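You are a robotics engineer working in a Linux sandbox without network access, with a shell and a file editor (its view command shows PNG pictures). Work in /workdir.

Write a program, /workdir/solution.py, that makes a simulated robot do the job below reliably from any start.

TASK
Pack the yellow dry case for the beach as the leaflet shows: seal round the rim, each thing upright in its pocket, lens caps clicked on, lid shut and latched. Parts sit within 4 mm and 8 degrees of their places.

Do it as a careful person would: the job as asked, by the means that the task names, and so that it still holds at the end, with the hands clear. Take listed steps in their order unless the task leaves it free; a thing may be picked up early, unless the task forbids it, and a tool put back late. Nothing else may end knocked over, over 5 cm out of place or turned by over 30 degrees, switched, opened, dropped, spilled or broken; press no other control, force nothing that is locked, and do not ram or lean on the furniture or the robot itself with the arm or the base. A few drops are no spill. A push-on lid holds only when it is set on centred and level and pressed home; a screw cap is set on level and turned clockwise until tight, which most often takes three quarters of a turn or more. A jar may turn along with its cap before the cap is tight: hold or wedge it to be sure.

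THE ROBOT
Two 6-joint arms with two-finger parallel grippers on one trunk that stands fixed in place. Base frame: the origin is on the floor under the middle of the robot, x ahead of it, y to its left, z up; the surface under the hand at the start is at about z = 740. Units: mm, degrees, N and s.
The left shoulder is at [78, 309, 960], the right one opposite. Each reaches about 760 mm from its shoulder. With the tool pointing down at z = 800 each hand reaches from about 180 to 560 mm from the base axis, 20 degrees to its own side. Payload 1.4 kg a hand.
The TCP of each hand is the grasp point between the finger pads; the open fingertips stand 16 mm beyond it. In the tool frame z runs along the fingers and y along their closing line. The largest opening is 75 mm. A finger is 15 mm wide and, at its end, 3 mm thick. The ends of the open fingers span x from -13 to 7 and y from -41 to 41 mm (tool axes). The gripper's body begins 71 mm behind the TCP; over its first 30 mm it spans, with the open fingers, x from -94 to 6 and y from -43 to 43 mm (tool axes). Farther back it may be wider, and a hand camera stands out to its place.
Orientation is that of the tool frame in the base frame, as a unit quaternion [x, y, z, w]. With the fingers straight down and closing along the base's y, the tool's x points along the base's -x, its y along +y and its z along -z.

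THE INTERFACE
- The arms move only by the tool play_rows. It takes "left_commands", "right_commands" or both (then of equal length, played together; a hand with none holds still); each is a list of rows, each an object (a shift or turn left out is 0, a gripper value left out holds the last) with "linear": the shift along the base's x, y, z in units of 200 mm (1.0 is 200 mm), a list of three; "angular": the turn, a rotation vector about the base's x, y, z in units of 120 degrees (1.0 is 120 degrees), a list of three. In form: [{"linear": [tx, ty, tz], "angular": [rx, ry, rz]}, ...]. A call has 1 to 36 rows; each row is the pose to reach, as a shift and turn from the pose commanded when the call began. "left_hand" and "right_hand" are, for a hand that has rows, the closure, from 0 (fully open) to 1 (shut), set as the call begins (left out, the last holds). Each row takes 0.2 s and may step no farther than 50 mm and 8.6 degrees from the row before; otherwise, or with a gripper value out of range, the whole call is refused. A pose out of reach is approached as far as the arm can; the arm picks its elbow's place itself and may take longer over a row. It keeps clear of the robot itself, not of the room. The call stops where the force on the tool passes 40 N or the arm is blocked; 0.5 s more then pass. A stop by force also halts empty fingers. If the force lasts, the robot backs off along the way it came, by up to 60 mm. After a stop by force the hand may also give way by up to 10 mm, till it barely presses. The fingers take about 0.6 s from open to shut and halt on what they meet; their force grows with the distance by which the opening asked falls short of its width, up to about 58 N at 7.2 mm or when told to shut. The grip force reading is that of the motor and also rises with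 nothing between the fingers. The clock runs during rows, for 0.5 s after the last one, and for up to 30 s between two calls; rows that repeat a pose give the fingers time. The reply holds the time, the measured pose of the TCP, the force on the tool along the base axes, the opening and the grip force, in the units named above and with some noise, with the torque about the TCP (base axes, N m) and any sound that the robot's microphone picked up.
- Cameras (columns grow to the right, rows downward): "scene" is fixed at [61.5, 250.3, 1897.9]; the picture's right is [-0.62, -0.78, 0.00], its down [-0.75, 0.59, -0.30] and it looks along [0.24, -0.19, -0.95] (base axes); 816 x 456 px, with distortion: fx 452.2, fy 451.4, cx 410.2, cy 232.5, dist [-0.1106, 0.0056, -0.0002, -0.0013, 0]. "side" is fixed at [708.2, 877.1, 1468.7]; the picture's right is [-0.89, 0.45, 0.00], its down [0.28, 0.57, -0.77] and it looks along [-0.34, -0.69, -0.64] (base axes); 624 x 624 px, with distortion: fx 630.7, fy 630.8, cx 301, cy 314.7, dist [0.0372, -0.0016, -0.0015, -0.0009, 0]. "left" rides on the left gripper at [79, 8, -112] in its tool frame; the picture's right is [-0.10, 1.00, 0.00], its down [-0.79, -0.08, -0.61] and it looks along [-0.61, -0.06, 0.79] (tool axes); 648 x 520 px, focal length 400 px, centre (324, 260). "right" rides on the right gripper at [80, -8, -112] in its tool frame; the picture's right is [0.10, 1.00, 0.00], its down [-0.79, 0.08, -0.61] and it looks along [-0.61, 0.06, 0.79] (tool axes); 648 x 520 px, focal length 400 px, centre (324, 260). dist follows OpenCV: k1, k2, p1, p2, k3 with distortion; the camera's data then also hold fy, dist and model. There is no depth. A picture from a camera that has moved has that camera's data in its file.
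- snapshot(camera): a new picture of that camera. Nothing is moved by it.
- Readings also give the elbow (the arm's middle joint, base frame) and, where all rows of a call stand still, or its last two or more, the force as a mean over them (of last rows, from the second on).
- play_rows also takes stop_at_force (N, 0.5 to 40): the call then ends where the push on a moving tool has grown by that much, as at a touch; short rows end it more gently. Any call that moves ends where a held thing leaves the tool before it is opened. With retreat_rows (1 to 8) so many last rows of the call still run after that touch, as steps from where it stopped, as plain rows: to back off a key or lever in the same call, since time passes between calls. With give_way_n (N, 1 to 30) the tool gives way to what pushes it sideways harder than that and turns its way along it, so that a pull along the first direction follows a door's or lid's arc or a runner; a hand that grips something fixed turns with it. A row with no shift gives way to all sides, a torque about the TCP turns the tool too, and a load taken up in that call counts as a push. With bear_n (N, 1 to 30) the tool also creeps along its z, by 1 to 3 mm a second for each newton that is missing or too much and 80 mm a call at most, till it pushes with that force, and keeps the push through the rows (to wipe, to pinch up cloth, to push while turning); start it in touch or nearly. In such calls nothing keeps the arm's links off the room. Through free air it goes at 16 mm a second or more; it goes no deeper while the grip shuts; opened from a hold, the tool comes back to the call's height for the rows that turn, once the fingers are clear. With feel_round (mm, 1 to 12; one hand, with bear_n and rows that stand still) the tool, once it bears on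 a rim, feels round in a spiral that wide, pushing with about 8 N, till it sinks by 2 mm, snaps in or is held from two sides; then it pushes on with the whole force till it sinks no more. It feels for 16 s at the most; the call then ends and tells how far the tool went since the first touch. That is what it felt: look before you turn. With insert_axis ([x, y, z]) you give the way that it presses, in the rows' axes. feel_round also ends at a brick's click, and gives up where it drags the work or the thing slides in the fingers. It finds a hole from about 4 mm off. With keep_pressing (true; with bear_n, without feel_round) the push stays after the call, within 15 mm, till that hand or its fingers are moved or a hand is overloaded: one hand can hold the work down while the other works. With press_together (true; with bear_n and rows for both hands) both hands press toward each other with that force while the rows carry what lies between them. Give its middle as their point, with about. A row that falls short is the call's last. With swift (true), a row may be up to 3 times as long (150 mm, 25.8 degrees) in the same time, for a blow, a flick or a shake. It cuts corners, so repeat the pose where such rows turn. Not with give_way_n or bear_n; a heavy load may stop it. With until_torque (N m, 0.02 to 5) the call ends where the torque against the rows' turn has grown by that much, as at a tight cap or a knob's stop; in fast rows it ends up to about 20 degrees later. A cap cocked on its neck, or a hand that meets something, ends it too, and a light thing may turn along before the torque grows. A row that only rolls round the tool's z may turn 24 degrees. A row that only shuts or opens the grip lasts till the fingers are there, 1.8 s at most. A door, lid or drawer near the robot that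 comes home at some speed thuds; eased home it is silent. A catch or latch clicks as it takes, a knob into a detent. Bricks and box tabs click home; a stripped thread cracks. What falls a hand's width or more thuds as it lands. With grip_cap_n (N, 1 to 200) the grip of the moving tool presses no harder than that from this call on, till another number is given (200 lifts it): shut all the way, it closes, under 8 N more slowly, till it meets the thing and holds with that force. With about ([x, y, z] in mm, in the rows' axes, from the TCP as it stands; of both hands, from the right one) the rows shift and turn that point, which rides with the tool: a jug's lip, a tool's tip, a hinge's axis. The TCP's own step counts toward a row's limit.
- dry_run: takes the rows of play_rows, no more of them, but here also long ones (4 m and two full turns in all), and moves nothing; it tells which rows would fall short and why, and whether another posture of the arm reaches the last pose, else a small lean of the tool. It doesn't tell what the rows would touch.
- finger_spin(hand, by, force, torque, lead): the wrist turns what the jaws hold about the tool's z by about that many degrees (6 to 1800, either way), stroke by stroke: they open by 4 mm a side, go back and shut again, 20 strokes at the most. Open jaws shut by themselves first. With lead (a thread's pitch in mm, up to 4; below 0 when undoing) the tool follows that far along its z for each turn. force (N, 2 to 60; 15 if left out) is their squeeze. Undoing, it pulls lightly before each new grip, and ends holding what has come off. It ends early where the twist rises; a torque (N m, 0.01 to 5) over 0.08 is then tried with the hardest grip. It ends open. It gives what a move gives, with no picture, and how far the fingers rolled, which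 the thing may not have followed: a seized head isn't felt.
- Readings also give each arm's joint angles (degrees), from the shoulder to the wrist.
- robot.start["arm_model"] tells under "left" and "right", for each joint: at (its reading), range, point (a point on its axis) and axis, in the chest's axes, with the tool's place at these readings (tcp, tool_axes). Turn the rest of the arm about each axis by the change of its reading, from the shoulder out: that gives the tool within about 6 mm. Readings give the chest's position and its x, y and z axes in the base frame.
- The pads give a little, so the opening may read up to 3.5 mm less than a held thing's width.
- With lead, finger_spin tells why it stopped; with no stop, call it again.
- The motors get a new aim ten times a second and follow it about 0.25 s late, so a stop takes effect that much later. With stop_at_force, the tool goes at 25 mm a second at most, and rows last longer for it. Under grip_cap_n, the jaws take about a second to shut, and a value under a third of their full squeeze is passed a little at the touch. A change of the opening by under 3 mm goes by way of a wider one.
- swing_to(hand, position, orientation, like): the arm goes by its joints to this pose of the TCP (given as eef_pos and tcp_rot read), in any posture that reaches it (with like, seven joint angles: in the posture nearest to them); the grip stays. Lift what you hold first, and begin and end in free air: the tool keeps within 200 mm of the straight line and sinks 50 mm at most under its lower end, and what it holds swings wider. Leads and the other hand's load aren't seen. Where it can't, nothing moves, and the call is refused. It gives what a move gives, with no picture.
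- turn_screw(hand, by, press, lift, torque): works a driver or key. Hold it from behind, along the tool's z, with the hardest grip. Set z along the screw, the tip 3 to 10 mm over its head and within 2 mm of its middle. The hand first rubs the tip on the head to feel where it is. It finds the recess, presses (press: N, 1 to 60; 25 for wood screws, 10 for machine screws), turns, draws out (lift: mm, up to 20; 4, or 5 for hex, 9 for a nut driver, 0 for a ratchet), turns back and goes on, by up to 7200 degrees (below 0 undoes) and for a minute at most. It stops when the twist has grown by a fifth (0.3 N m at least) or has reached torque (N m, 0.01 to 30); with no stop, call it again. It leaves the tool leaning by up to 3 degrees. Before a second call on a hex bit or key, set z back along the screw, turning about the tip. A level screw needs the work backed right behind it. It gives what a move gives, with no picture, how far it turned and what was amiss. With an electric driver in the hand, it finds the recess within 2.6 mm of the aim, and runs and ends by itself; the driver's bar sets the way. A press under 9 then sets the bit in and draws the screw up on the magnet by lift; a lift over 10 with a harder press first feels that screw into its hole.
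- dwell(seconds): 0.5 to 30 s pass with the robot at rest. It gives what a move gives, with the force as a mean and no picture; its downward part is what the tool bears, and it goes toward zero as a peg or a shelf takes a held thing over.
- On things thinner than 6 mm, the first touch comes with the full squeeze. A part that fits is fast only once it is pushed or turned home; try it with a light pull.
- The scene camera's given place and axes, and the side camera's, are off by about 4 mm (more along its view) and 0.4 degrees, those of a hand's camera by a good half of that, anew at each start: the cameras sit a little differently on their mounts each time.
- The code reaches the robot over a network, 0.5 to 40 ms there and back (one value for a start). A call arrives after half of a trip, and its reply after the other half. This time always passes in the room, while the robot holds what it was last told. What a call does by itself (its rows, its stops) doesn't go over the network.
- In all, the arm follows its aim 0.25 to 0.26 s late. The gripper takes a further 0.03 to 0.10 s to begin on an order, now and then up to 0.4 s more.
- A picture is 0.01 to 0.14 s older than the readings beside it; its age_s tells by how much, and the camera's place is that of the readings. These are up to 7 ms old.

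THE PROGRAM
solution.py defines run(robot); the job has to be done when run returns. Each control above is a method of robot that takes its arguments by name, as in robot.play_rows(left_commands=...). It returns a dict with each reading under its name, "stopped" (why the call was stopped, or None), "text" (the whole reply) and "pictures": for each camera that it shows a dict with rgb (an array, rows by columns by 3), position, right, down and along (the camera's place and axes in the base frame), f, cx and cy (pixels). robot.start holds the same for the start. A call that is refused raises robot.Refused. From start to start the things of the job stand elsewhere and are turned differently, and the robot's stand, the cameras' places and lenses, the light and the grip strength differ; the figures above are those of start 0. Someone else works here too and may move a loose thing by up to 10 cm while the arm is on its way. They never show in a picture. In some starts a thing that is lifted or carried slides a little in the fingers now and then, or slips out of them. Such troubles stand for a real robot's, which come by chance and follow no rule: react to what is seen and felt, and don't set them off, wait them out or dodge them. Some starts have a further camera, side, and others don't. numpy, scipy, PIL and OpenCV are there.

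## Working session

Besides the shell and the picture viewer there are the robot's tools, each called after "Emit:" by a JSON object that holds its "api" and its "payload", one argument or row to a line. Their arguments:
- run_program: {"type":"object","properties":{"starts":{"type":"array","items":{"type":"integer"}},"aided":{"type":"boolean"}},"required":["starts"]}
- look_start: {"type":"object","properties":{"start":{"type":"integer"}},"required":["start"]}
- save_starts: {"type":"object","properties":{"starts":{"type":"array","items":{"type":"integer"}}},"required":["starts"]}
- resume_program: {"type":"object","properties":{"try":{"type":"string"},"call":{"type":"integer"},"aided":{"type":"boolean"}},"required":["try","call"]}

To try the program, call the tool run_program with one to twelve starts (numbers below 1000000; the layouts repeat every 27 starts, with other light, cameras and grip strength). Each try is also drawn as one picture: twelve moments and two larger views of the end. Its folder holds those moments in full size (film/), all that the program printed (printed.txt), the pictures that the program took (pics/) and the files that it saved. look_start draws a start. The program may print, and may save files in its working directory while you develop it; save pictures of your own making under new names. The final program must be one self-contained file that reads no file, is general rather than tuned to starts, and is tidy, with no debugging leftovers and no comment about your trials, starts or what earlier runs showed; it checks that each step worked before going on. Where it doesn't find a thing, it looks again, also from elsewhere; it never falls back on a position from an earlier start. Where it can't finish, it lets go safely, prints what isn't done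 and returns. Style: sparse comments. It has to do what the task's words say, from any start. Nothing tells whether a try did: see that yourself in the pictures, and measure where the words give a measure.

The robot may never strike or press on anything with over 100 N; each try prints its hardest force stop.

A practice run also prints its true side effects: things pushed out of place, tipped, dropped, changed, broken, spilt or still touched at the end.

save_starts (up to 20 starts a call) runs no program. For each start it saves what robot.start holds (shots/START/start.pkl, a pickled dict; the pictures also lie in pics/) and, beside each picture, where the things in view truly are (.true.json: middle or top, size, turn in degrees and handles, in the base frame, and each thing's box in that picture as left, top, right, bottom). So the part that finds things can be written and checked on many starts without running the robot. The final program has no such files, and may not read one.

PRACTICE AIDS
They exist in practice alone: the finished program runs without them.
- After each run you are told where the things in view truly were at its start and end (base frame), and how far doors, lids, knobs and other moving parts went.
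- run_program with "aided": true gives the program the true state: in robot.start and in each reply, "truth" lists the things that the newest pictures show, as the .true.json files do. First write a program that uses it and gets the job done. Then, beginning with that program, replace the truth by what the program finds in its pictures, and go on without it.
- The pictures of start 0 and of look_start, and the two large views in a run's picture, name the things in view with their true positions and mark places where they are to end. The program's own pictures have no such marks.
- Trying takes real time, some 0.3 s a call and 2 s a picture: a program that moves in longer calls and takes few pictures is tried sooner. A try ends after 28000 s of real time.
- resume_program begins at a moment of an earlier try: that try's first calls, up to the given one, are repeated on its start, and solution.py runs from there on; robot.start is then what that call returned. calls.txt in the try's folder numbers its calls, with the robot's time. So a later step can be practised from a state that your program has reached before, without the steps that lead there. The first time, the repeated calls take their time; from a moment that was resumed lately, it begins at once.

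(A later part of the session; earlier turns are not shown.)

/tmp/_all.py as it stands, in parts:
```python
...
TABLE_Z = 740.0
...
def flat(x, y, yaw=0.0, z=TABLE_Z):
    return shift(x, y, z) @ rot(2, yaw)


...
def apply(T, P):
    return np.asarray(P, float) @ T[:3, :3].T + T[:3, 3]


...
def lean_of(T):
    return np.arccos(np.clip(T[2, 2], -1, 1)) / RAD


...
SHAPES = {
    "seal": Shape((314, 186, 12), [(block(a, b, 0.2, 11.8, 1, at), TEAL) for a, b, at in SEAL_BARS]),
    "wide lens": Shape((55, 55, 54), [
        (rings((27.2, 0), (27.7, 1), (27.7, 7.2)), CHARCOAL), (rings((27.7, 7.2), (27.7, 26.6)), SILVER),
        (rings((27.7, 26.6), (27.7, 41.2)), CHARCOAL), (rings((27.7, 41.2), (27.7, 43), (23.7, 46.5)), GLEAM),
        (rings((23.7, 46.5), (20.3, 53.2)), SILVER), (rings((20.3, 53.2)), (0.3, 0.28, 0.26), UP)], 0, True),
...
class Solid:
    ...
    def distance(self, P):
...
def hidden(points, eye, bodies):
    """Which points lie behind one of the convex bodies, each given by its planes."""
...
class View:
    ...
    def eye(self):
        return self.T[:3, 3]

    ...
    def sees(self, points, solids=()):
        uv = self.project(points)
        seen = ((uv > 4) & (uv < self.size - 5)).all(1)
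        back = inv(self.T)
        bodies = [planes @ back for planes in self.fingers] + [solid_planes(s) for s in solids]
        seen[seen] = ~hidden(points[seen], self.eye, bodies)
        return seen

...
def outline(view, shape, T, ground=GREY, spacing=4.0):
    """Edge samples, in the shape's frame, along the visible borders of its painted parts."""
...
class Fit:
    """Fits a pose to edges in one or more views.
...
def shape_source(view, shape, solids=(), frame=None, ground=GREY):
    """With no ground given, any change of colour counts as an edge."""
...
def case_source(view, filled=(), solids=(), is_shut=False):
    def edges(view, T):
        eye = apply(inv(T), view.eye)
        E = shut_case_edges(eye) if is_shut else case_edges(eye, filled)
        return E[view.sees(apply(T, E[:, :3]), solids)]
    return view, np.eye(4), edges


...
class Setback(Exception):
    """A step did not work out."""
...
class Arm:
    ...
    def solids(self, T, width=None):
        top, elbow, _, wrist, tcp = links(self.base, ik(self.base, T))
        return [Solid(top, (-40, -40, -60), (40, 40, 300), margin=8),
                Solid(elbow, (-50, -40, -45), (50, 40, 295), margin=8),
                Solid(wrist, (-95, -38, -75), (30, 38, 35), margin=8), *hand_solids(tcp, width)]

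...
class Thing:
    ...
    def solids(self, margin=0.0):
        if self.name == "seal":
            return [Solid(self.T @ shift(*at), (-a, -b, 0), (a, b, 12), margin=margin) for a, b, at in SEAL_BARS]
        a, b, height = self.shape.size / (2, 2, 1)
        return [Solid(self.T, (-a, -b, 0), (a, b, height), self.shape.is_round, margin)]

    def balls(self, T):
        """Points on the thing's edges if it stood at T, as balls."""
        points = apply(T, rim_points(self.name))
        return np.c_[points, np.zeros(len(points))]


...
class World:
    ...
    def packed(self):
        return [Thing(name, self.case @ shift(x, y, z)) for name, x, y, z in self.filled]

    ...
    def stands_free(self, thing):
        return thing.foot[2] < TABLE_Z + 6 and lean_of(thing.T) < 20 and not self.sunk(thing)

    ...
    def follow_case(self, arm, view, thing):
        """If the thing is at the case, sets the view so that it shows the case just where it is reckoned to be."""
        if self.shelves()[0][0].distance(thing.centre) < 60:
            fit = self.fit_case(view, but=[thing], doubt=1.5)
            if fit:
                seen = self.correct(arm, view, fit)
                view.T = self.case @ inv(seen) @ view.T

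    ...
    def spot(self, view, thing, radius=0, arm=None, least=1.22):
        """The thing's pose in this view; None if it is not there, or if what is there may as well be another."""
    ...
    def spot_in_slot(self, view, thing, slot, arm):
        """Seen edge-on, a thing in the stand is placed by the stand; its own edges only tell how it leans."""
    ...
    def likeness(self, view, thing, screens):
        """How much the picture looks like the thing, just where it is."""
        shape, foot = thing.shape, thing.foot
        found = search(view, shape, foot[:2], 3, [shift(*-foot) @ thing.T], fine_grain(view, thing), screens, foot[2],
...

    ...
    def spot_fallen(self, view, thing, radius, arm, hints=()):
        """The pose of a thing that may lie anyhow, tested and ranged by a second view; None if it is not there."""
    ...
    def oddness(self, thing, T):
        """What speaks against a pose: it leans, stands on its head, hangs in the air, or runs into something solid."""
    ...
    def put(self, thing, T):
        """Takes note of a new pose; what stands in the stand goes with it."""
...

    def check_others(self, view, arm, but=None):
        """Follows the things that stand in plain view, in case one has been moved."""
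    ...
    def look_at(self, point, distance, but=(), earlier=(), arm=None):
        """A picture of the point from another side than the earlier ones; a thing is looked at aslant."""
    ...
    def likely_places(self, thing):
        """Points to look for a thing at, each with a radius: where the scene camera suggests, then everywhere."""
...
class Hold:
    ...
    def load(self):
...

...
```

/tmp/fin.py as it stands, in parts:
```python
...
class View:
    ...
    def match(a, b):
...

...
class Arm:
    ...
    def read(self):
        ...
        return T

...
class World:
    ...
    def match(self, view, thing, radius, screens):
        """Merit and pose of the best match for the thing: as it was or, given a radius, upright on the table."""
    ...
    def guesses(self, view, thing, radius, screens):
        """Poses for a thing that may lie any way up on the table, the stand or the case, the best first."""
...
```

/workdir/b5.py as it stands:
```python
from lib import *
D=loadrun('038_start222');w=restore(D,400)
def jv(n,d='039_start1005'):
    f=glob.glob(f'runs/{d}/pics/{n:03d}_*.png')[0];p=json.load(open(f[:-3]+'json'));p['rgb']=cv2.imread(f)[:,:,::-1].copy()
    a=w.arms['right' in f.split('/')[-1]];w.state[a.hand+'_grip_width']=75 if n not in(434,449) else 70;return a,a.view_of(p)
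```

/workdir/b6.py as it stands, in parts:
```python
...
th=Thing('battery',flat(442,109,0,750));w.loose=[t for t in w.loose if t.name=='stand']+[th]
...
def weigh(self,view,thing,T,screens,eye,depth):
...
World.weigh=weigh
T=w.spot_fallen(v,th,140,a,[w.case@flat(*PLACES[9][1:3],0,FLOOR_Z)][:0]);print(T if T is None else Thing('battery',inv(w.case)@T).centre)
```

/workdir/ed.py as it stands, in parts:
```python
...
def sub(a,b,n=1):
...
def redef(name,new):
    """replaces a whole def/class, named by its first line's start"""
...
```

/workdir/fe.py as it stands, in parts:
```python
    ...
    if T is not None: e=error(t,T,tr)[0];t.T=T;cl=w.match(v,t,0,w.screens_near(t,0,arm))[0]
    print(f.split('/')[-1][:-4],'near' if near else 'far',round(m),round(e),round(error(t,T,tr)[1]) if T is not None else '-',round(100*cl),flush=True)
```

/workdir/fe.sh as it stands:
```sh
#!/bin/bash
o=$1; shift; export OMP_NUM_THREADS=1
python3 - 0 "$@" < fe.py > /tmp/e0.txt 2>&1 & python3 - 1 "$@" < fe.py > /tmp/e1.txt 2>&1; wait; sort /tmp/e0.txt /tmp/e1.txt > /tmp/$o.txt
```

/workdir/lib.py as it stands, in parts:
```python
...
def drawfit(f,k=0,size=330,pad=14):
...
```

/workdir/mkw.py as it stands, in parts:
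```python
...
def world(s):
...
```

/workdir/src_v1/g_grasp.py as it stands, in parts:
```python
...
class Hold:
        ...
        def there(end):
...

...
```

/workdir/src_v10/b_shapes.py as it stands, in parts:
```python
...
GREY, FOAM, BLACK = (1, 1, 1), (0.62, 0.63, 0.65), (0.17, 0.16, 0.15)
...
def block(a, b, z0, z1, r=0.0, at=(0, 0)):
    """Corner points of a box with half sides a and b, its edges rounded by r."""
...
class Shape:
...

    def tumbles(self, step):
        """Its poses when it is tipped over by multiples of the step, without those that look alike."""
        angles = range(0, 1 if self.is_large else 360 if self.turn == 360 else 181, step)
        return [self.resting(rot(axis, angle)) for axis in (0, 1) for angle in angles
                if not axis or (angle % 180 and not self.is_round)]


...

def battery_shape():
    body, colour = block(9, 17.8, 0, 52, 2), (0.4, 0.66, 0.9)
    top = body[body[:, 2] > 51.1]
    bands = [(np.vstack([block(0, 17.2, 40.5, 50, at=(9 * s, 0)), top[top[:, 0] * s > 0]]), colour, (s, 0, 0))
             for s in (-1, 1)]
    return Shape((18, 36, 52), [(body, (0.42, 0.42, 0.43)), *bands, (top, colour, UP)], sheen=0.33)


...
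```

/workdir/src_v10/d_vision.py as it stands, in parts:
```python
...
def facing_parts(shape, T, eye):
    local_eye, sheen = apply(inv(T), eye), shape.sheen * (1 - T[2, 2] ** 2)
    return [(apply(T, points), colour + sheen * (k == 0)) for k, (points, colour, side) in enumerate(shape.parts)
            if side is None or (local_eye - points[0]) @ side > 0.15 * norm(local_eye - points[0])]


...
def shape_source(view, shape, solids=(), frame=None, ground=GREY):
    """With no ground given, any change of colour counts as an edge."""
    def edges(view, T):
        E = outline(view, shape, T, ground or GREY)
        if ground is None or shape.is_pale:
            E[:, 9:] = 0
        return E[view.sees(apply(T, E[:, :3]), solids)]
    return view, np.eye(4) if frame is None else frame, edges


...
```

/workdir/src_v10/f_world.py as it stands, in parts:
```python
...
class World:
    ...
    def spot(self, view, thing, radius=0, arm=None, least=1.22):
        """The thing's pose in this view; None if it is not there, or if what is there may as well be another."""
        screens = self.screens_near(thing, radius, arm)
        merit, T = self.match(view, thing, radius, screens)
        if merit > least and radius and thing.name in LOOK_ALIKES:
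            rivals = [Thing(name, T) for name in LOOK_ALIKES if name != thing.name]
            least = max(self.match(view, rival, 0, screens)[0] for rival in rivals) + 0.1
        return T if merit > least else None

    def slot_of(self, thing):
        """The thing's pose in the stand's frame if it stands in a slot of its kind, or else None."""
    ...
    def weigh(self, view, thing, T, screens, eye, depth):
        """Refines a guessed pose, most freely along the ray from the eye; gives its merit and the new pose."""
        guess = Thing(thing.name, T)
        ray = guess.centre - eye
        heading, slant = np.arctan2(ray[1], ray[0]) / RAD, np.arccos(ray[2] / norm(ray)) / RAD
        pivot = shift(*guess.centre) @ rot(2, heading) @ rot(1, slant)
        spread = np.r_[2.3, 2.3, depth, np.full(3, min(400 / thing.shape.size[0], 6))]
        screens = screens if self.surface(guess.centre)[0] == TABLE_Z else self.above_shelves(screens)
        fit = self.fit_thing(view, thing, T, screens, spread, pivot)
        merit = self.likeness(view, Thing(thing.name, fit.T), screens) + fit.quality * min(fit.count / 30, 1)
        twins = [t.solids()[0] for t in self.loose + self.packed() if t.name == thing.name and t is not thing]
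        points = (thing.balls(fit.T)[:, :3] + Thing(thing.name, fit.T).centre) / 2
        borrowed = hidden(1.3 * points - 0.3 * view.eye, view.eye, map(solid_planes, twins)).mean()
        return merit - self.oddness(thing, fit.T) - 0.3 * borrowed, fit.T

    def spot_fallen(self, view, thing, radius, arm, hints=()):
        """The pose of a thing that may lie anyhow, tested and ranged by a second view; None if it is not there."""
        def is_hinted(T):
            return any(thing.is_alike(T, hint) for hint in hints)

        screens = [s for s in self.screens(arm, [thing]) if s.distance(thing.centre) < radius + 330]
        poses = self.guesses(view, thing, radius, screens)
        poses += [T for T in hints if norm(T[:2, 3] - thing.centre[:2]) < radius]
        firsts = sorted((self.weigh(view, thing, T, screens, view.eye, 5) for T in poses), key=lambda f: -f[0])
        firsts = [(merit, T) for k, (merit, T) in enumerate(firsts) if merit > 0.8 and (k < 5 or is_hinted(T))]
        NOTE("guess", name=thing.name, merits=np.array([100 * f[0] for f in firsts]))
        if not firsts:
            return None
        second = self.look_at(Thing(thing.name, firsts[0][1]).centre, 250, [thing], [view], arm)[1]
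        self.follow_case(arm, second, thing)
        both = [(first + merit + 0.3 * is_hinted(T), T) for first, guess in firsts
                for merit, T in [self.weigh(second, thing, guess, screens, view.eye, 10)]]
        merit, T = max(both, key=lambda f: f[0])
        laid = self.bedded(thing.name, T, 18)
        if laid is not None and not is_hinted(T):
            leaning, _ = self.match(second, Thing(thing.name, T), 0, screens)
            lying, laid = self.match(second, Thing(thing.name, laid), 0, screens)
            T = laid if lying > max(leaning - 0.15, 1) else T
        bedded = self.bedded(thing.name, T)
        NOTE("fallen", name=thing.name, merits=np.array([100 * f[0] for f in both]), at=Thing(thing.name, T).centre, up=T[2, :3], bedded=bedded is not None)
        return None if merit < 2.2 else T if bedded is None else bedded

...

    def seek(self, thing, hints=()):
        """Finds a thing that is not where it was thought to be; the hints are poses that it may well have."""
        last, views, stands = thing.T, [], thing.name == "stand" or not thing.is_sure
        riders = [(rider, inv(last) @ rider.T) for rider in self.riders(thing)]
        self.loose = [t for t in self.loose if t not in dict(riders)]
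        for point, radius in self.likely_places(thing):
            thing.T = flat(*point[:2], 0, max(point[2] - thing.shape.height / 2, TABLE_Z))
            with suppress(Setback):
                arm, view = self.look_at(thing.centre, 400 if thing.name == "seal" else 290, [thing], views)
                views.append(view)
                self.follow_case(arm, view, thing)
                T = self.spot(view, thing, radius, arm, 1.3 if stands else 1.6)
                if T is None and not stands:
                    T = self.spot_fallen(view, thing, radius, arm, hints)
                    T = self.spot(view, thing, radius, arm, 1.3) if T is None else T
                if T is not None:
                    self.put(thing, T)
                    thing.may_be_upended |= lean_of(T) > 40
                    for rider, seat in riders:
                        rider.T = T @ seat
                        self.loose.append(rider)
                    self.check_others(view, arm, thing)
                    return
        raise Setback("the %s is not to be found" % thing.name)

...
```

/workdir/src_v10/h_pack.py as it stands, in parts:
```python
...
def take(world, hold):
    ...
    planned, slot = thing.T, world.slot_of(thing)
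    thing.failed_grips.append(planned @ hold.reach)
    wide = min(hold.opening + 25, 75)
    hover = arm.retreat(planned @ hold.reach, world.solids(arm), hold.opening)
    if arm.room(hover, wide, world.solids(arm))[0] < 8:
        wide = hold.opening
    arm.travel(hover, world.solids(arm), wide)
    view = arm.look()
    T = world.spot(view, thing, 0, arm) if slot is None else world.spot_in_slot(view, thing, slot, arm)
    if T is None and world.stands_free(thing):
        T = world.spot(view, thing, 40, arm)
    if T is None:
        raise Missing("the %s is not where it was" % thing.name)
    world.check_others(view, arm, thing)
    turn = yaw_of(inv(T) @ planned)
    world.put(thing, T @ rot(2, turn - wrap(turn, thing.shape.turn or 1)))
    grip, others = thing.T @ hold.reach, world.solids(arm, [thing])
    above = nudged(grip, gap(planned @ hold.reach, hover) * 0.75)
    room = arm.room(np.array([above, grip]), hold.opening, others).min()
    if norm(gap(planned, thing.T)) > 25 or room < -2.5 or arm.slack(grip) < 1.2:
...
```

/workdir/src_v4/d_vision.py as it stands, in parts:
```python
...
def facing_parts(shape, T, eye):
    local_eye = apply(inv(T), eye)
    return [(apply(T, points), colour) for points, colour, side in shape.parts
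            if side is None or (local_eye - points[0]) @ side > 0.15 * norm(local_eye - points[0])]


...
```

```bash
cd /workdir && grep -n "sheen\|\.parts\|\.spot(" src/*.py | grep -v "^src/b_shapes.py:1[0-9][0-9]"; python3 - <<'E'
from ed import *
sub('''    def tumbles(self, step):''','''    def lit(self, up):
        """Its parts in light that comes from the given direction."""
        (body, colour, _), gain = self.parts[0], self.sheen * (1 - up[2] ** 2)
        if self.is_round or gain < 0.1:
            return [(body, colour + gain, None)] + self.parts[1:]
        side = np.sign(up) * (abs(up) == abs(up[:2]).max()) * (1, 1, 0)
        face = body[body @ side > (body @ side).max() - 0.7]
        return [self.parts[0], (face, colour + gain, side)] + self.parts[1:]

    def tumbles(self, step):''')
sub('''    local_eye, sheen = apply(inv(T), eye), shape.sheen * (1 - T[2, 2] ** 2)
    return [(apply(T, points), colour + sheen * (k == 0)) for k, (points, colour, side) in enumerate(shape.parts)
''','''    local_eye = apply(inv(T), eye)
    return [(apply(T, points), colour) for points, colour, side in shape.lit(T[2, :3])
''')
sub("block(0, 17.2, 40.5, 50, at=(9 * s, 0))","block(0, 17.4, 41.5, 50, at=(9 * s, 0))")
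sub('''    """With no ground given, any change of colour counts as an edge."""
    def edges(view, T):
        E = outline(view, shape, T, ground or GREY)
        if ground is None or shape.is_pale:
            E[:, 9:] = 0
''','''    """With no ground given, or where shade could undo the contrast, any change of colour counts as an edge."""
    def edges(view, T):
        E = outline(view, shape, T, ground or GREY)
        E[(ground is None or shape.is_pale) | (abs(E[:, 9:]).max(1) < 0.28 * bool(shape.sheen)), 9:] = 0
''')
sub('''        return T if merit > least else None

    def slot_of''','''        return T if merit > least and not self.is_packed_twin(thing, T) else None

    def is_packed_twin(self, thing, T):
        """Whether the pose shares its room with a thing of the same kind that is packed already."""
        core = 0.6 * thing.balls(T)[:, :3] + 0.4 * Thing(thing.name, T).centre
        return any(np.mean(t.solids()[0].distance(core) < 1) > 0.15 for t in self.packed() if t.name == thing.name)

    def slot_of''')
sub("return merit - self.oddness(thing, fit.T) - 0.3 * borrowed, fit.T","return merit - self.oddness(thing, fit.T) - 0.3 * borrowed - self.is_packed_twin(thing, fit.T), fit.T")
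sub('''        """The pose of a thing that may lie anyhow, tested and ranged by a second view; None if it is not there."""''','''        """Merit and pose of the best match for a thing that may lie anyhow, tested and ranged by a second view."""''')
sub('''        if not firsts:
            return None
''','''        if not firsts:
            return 0, None
''')
sub('''            T = laid if lying > max(leaning - 0.15, 1) else T
''','''            if lying > max(leaning - 0.15, 1):
                ray, laid_ray = (Thing(thing.name, U).centre - view.eye for U in (T, laid))
                T = laid if norm(np.cross(ray, laid_ray)) < 7 * norm(ray) else T
''')
sub("return None if merit < 2.2 else T if bedded is None else bedded","return merit, T if bedded is None else bedded")
redef('    def seek(','''
    def sight(self, thing, hints):
        """Looks about for a convincing match, or else takes the best doubtful one; gives pose, view and arm."""
        views, doubtful, stands = [], [], thing.name == "stand" or not thing.is_sure
        for point, radius in self.likely_places(thing):
            thing.T = flat(*point[:2], 0, max(point[2] - thing.shape.height / 2, TABLE_Z))
            with suppress(Setback):
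                arm, view = self.look_at(thing.centre, 400 if thing.name == "seal" else 290, [thing], views)
                views.append(view)
                self.follow_case(arm, view, thing)
                T = self.spot(view, thing, radius, arm, 1.3 if stands else 1.6)
                if T is None and not stands:
                    merit, T = self.spot_fallen(view, thing, radius, arm, hints)
                    doubtful += [(merit, T, view, arm)] * bool(merit > 1.8)
                    T = T if merit > 2.2 else self.spot(view, thing, radius, arm, 1.3)
                if T is not None:
                    return T, view, arm
        if not doubtful:
            raise Setback("the %s is not to be found" % thing.name)
        return max(doubtful, key=lambda d: d[0])[1:]

    def seek(self, thing, hints=()):
        """Finds a thing that is not where it was thought to be; the hints are poses that it may well have."""
        riders = [(rider, inv(thing.T) @ rider.T) for rider in self.riders(thing)]
        self.loose = [t for t in self.loose if t not in dict(riders)]
        T, view, arm = self.sight(thing, hints)
        self.put(thing, T)
        thing.may_be_upended |= lean_of(T) > 40
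        for rider, seat in riders:
            rider.T = T @ seat
            self.loose.append(rider)
        self.check_others(view, arm, thing)
''')
sub('''    T = world.spot(view, thing, 0, arm) if slot is None else world.spot_in_slot(view, thing, slot, arm)
    if T is None and world.stands_free(thing):
        T = world.spot(view, thing, 40, arm)
''','''    if world.stands_free(thing):
        T = world.spot(view, thing, 0, arm)
        T = world.spot(view, thing, 40, arm) if T is None else T
    else:
        T = world.spot(view, thing, 0, arm, 1.05) if slot is None else world.spot_in_slot(view, thing, slot, arm)
''')
E
time ./fe.sh new battery; join /tmp/old.txt /tmp/new.txt | sed 's/battery_//;s/start//' | awk '{$7="|";print}'
```

```text
src/b_shapes.py:32:    The turn is the one after which it looks the same; the sheen is how much paler its body looks when it lies.
src/b_shapes.py:35:    def __init__(self, size, parts, turn=180, is_pale=False, sheen=0.0):
src/b_shapes.py:37:        self.parts = [(p[0], np.array(p[1], float), p[2] if len(p) > 2 else None) for p in parts]
src/b_shapes.py:38:        self.turn, self.is_pale, self.sheen = turn, is_pale, sheen
src/b_shapes.py:65:    return Shape((18, 36, 52), [(body, (0.42, 0.42, 0.43)), *bands, (top, colour, UP)], sheen=0.33)
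src/b_shapes.py:96:        BARE_STAND.parts[0], (block(65, 4, 18, 69, at=(0, 25)), (0.28, 0.28, 0.25)),
src/d_vision.py:127:    local_eye, sheen = apply(inv(T), eye), shape.sheen * (1 - T[2, 2] ** 2)
src/d_vision.py:128:    return [(apply(T, points), colour + sheen * (k == 0)) for k, (points, colour, side) in enumerate(shape.parts)
src/f_world.py:486:                    T = self.spot(view, thing, radius, arm)
src/f_world.py:563:                T = self.spot(view, thing, radius, arm, 1.3 if stands else 1.6)
src/f_world.py:566:                    T = self.spot(view, thing, radius, arm, 1.3) if T is None else T
src/f_world.py:603:                T = self.spot(view, thing, 25, arm)
src/h_pack.py:69:    T = world.spot(view, thing, 0, arm) if slot is None else world.spot_in_slot(view, thing, slot, arm)
src/h_pack.py:71:        T = world.spot(view, thing, 40, arm)
025_30_372 near 259 3 0 0 | 280 3 0 119
025_30_377 far 151 12 - 0 | 145 11 62 144
025_30_384 near 235 4 0 122 | 253 4 0 140
025_32_355 near 237 2 0 114 | 264 2 0 125
025_32_361 far 180 40 - 0 | 163 103 70 119
025_32_367 far 185 22 - 0 | 180 20 66 152
025_32_377 near 247 1 0 117 | 288 2 0 128
025_32_381 far 215 204 - 0 | 211 228 67 121
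025_32_387 near 218 1 - 0 | 295 1 0 129
025_32_407 far 219 205 - 0 | 240 203 77 140
025_42_453 near 269 5 0 135 | 318 4 0 139
025_43_328 near 294 1 0 144 | 329 0 0 160
025_44_294 near 215 0 - 0 | 311 0 0 134
025_44_300 near 251 1 0 126 | 285 1 0 139
025_44_314 near 268 1 0 120 | 307 1 0 142
025_44_318 far 229 175 80 126 | 283 203 84 143
025_44_324 near 255 0 0 120 | 311 0 0 143
025_44_329 far 214 274 - 0 | 214 274 90 140
025_44_343 far 105 472 - 0 | 148 452 0 0
025_44_352 near 270 1 0 120 | 304 1 0 140
025_45_379 near 272 6 0 125 | 305 5 0 140
025_45_385 near 243 1 0 128 | 302 2 0 143
025_45_397 far 189 255 - 0 | 122 256 86 123
027_20_334 far 197 370 - 0 | 194 369 11 133
027_23_234 near 301 5 0 146 | 292 5 0 132
027_5_300 near 140 58 - 0 | 140 58 2 155
027_5_305 far 172 398 - 0 | 200 356 0 0
027_5_313 near 245 2 0 139 | 278 2 0 140
027_5_329 near 149 44 - 0 | 146 44 5 146
027_5_334 far 185 392 - 0 | 212 382 27 116
027_5_342 near 123 28 - 0 | 201 18 29 0
027_5_398 near 138 57 - 0 | 137 57 3 153
027_5_403 far 236 369 43 104 | 0 999 - 0
027_5_415 far 221 371 49 129 | 126 372 49 128
027_5_488 near 196 2 - 0 | 284 1 0 150
027_5_524 far 145 198 - 0 | -6 158 53 118
027_5_536 far 170 135 - 0 | 108 127 79 116
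027_5_552 far 166 139 - 0 | 166 139 66 146
027_5_565 near 271 2 0 126 | 324 2 0 143
028_23_284 near 298 4 0 133 | 295 4 0 133
028_5_550 near 148 47 - 0 | 148 49 5 133
028_5_562 near 142 55 - 0 | 142 55 3 146
028_5_611 near 127 54 - 0 | 128 54 10 133
028_5_623 near 136 57 - 0 | 137 58 5 148
036_185_265 near 295 3 0 135 | 285 2 0 135
038_219_321 near 280 2 0 138 | 330 2 0 158
038_219_387 near 265 1 0 140 | 328 0 0 159
038_219_399 near 260 1 0 139 | 327 1 0 160
038_224_330 near 322 1 0 117 | 315 1 0 133
038_226_326 near 241 6 4 111 | 281 3 1 146
real	4m13.862s
user	8m1.917s
sys	0m0.717s
```

```bash
cd /workdir && export OMP_NUM_THREADS=1; cat > fv.py <<'E'
from fl import *
ims=[]
for p in sys.argv[1:]:
    f=glob.glob(f'/tmp/fe/*{p.replace("_","_start",1)}.pkl')[0]
    run,b,w,t,arm,tr,r,v,v2,st2=pickle.load(open(f,'rb'))
    for x in w.loose: x.shape=SHAPES[x.name] if x.name!='stand' else x.shape
    def la(*a,**k): w.state.update(st2);return arm,v2
    w.look_at=la;m,T=w.spot_fallen(v,t,r,arm,[]);print(p,m,Thing(t.name,inv(w.case)@T).centre,T[2,:3])
    ims.append(np.vstack([drawfit(Fit([shape_source(u,t.shape,[],ground=None)],T,[.3]*6),size=300,pad=30) for u in (v,v2)]))
cv2.imwrite('/tmp/a.png',np.hstack(ims)[:,:,::-1])
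E
python3 - 025_32_381 025_32_407 025_44_318 025_44_329 027_5_334 < fv.py 2>&1 | head
```

```text
025_32_381 2.110851776474651 [ 24.8  -40.62  56.31] [-0.34 -0.17 -0.92]
025_32_407 2.3981790114969166 [ -1.07 -43.81  29.29] [-0.1  -0.2   0.97]
025_44_318 2.8274000731930125 [  1.87 -49.44  26.67] [ 0.01 -0.11  0.99]
025_44_329 2.1439032988287234 [ 406.25 -155.45   26.  ] [-0.  0.  1.]
027_5_334 2.1198980226568804 [  2.33 -51.8   44.61] [ 0.13 -0.43  0.89]
```

View /tmp/a.png

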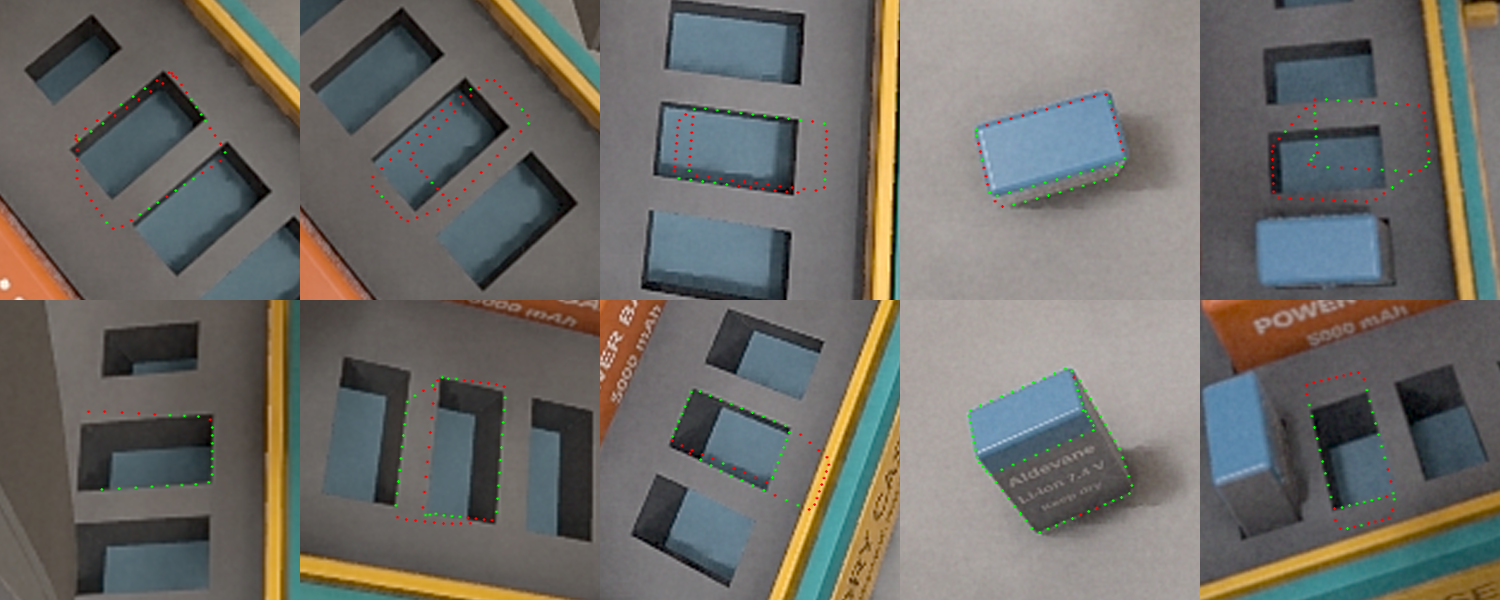

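```bash
cd /workdir && python3 - <<'E'
from ed import *
redef('    def is_packed_twin(','''
    def twins(self, thing):
        others = [t for t in self.loose + self.packed() if t.is_sure and t is not thing]
        return [t.solids()[0] for t in others if t.name == thing.name]

    def is_twin(self, thing, T):
        """Whether the pose shares its room with another thing of the same kind."""
        core = 0.6 * thing.balls(T)[:, :3] + 0.4 * Thing(thing.name, T).centre
        return any(np.mean(twin.distance(core) < 1) > 0.15 for twin in self.twins(thing))

    def shows_through(self, view, thing):
        """How plainly the view shows those edges of the case that the thing would hide."""
        def edges(view, T):
            E = case_source(view, self.filled)[2](view, T)
            return E[~view.sees(apply(T, E[:, :3]), thing.solids())]

        return Fit([(view, np.eye(4), edges)], self.case, (0.3, 0.3, 0.1, 0, 0, 0)).quality
''')
sub("not self.is_packed_twin(thing, T)","not self.is_twin(thing, T)")
sub('''        merit = self.likeness(view, Thing(thing.name, fit.T), screens) + fit.quality * min(fit.count / 30, 1)
        twins = [t.solids()[0] for t in self.loose + self.packed() if t.name == thing.name and t is not thing]
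        points = (thing.balls(fit.T)[:, :3] + Thing(thing.name, fit.T).centre) / 2
        borrowed = hidden(1.3 * points - 0.3 * view.eye, view.eye, map(solid_planes, twins)).mean()
        return merit - self.oddness(thing, fit.T) - 0.3 * borrowed - self.is_packed_twin(thing, fit.T), fit.T
''','''        fitted = Thing(thing.name, fit.T)
        merit = self.likeness(view, fitted, screens) + fit.quality * min(fit.count / 30, 1)
        points = (thing.balls(fit.T)[:, :3] + fitted.centre) / 2
        borrowed = 0.3 * hidden(1.3 * points - 0.3 * view.eye, view.eye, map(solid_planes, self.twins(thing))).mean()
        borrowed += self.is_twin(thing, fit.T) + 1.5 * max(self.shows_through(view, fitted) - 0.5, 0)
        return merit - self.oddness(thing, fit.T) - borrowed, fit.T
''')
E
sed -i 's/round(100\*cl),flush/round(100*cl),"thru",[round(100*w.shows_through(u,t)) for u in (v,v2)] if T is not None else 0,flush/' fe.py
(./fe.sh new2 battery can card large macro phone power small wide seal > /dev/null 2>&1 &) ; sleep 570; cat /tmp/e0.txt /tmp/e1.txt | wc -l
```

```text
108
```

```bash
cd /workdir && while pgrep -f "fe.sh" >/dev/null && [ ! -f /tmp/new2.txt ]; do sleep 5; done; echo TRUE; awk '$4<=9{split($1,a,"_");s[a[1]]=s[a[1]]" "$3"/"$6 ($8~/\[[5-9][0-9],/||$9~/^[5-9][0-9]\]/?"T"$8$9:"")} END{for(k in s)print k,s[k]}' /tmp/new2.txt; echo FALSE; awk '$4>9&&$3>175' /tmp/new2.txt | sed 's/start//'
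```

```text
TRUE
battery  280/119 253/140 264/125 288/128 295/129 318/139 329/160 311/134 285/139 307/142 311/143 304/140 305/140 302/143 292/132 278/140 284/150 324/143 295/133 285/135 330/158 328/159 327/160 315/133 281/146
small-cap  363/180 308/136 271/145
large-cap  371/192 345/172 344/191
canister  335/161 365/174 325/150 311/139 312/137 352/161 354/158 340/159 347/148
phone  305/169 309/167 355/180 272/155 320/168 255/142 313/154 278/121 280/122 186/131 252/125 234/146 231/145 304/147
wide-lens  343/177 342/178 327/173 267/126 341/175 277/135 275/137 164/113 291/140 276/148 304/138 296/143
macro-lens  209/108 283/148 347/159 342/183
card  301/139 301/137 287/143 368/176 247/144 242/115 250/0 284/144 290/131T[35,54] 308/137 291/0 273/0 281/113 263/116 322/151
seal  246/149
card-reader  391/194 354/188 343/174 316/171T[56,55]
power-bank  303/182
FALSE
battery_025_32_367 far 180 20 66 152 thru [0, 0]
battery_027_5_342 near 201 18 29 0 thru [0, 0]
canister_025_44_409 near 200 833 4 126 thru [0, 0]
canister_027_5_592 near 177 56 3 178 thru [0, 0]
canister_027_5_624 near 195 34 12 128 thru [0, 0]
card_027_26_469 near 222 14 0 122 thru [31, 39]
card_027_26_481 near 224 14 0 121 thru [24, 38]
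card_027_5_1003 far 219 278 90 112 thru [0, 0]
card_027_5_1022 far 181 680 90 0 thru [0, 0]
card_027_5_717 near 228 22 0 162 thru [0, 0]
card_027_5_741 near 221 53 87 0 thru [0, 0]
card_027_5_820 near 185 29 0 159 thru [0, 0]
card_027_5_880 near 222 33 6 142 thru [0, 0]
card_027_5_932 near 255 104 90 0 thru [0, 0]
card_027_5_951 near 190 103 90 0 thru [0, 0]
card_027_5_964 far 184 449 0 0 thru [0, 0]
card_027_5_968 far 194 445 90 0 thru [0, 0]
card_027_5_998 far 179 449 13 110 thru [0, 0]
card_028_5_824 near 203 56 5 186 thru [0, 0]
macro-lens_025_36_131 near 191 19 24 0 thru [46, 30]
phone_025_32_319 near 188 19 0 140 thru [0, 0]
phone_028_5_329 near 214 23 3 157 thru [0, 0]
phone_028_5_333 near 240 12 11 101 thru [0, 0]
phone_028_5_406 near 176 73 1 139 thru [0, 0]
phone_038_220_229 far 221 256 0 0 thru [0, 0]
phone_038_220_244 far 225 257 0 127 thru [0, 0]
phone_038_233_249 near 191 10 2 158 thru [0, 0]
phone_038_233_254 far 209 243 12 128 thru [0, 0]
phone_038_233_259 near 204 16 3 143 thru [0, 0]
phone_038_233_268 far 232 237 15 121 thru [0, 0]
power-bank_028_5_217 near 256 52 0 0 thru [0, 0]
wide-lens_025_47_284 far 192 457 27 118 thru [0, 0]
```

```bash
cd /workdir && export OMP_NUM_THREADS=1; python3 - <<'E' 2>&1 | head -60
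exec(open('b5.py').read())
for n in (427,429,434,442,444,449,454,456):
    a,v=jv(n);th=Thing('battery',flat(287,-199,0));w.loose=[t for t in w.loose if t.name=='stand']+[th]
    G=w.guesses(v,th,40,[]);R=sorted((w.weigh(v,th,T,[],v.eye,5) for T in G),key=lambda f:-f[0])
    th.T=R[0][1];m,T=w.match(v,th,0,[])
    print(n,np.array([r[0] for r in R[:5]]),th.centre,th.T[:3,2],'lik',round(w.likeness(v,th,[]),2),'match',round(m,2))
E
sed -i 's/^T=w.spot_fallen/m,T=w.spot_fallen/;s/print(T if/print(m,T if/' b6.py; python3 - < b6.py 2>&1 | tail -3; python3 - /tmp/fin.py < final.py; cat src/*.py dev/rec.py > solution.py; cat g.sh
```

```text
427 [1.43 1.09 1.03 1.   0.95] [ 285.85 -202.66  750.9 ] [ 0.2  -0.98  0.01] lik 0.64 match 1.33
429 [1.49 1.19 1.09 1.05 0.94] [ 285.72 -198.42  747.39] [ 0.2  -0.98  0.01] lik 0.74 match 1.41
434 [1.16 0.93 0.79 0.71 0.68] [ 286.83 -195.26  754.73] [ 0.21 -0.98 -0.  ] lik 0.71 match 1.28
442 [1.41 1.09 1.06 0.93 0.79] [ 286.19 -202.58  750.06] [ 0.2  -0.98 -0.  ] lik 0.65 match 1.28
444 [1.49 1.15 1.09 1.06 0.86] [ 285.51 -198.37  747.33] [ 0.2  -0.98  0.01] lik 0.73 match 1.41
449 [1.58 1.41 1.39 0.93 0.9 ] [ 284.79 -200.83  746.97] [ 0.21 -0.98 -0.01] lik 0.73 match 1.46
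454 [1.42 1.11 1.09 0.96 0.84] [ 285.92 -202.25  750.51] [ 0.2  -0.98 -0.01] lik 0.64 match 1.31
456 [1.32 1.09 1.09 1.08 0.93] [ 287.18 -200.11  754.22] [ 0.23 -0.95  0.22] lik 0.76 match 1.43
10 -0.66 [ 16.66 -44.46  44.65] [-0.64 -0.01  0.77] odd 0.0
10 -0.3 [-38.16 -45.98  51.94] [0.62 0.02 0.78] odd 0.36
0.5585548753760318 [-38.16 -45.98  51.94]
unused {'run', '__init__', '_'}
undefined set()
2814 lines; over 120: 0
#!/bin/bash
# g.sh RUN : the unusual lines of each start
for d in /workdir/runs/$1*; do echo "== $(basename $d)"; awk '
/ plan /{ if(p!="" && ($1-n>33 || odd)) print p" ["$1-n"]" buf; p=$0; n=$1; buf=""; odd=($0~/passes=[1-9]|name=tab/); next}
/SETBACK|SLID|SKIP|moved|elsewhere|REFUSED|Error|latch angle|found/ || (/TEXT/ && !/heard: (snap|click)$/ && !/TEXT head pan[^|]*$/){ if(p=="") print; else {buf=buf"\n    "substr($0,1,130); odd=1}}
/cpu/{print p buf; print}' $d/o.txt | cut -c1-150; done
```

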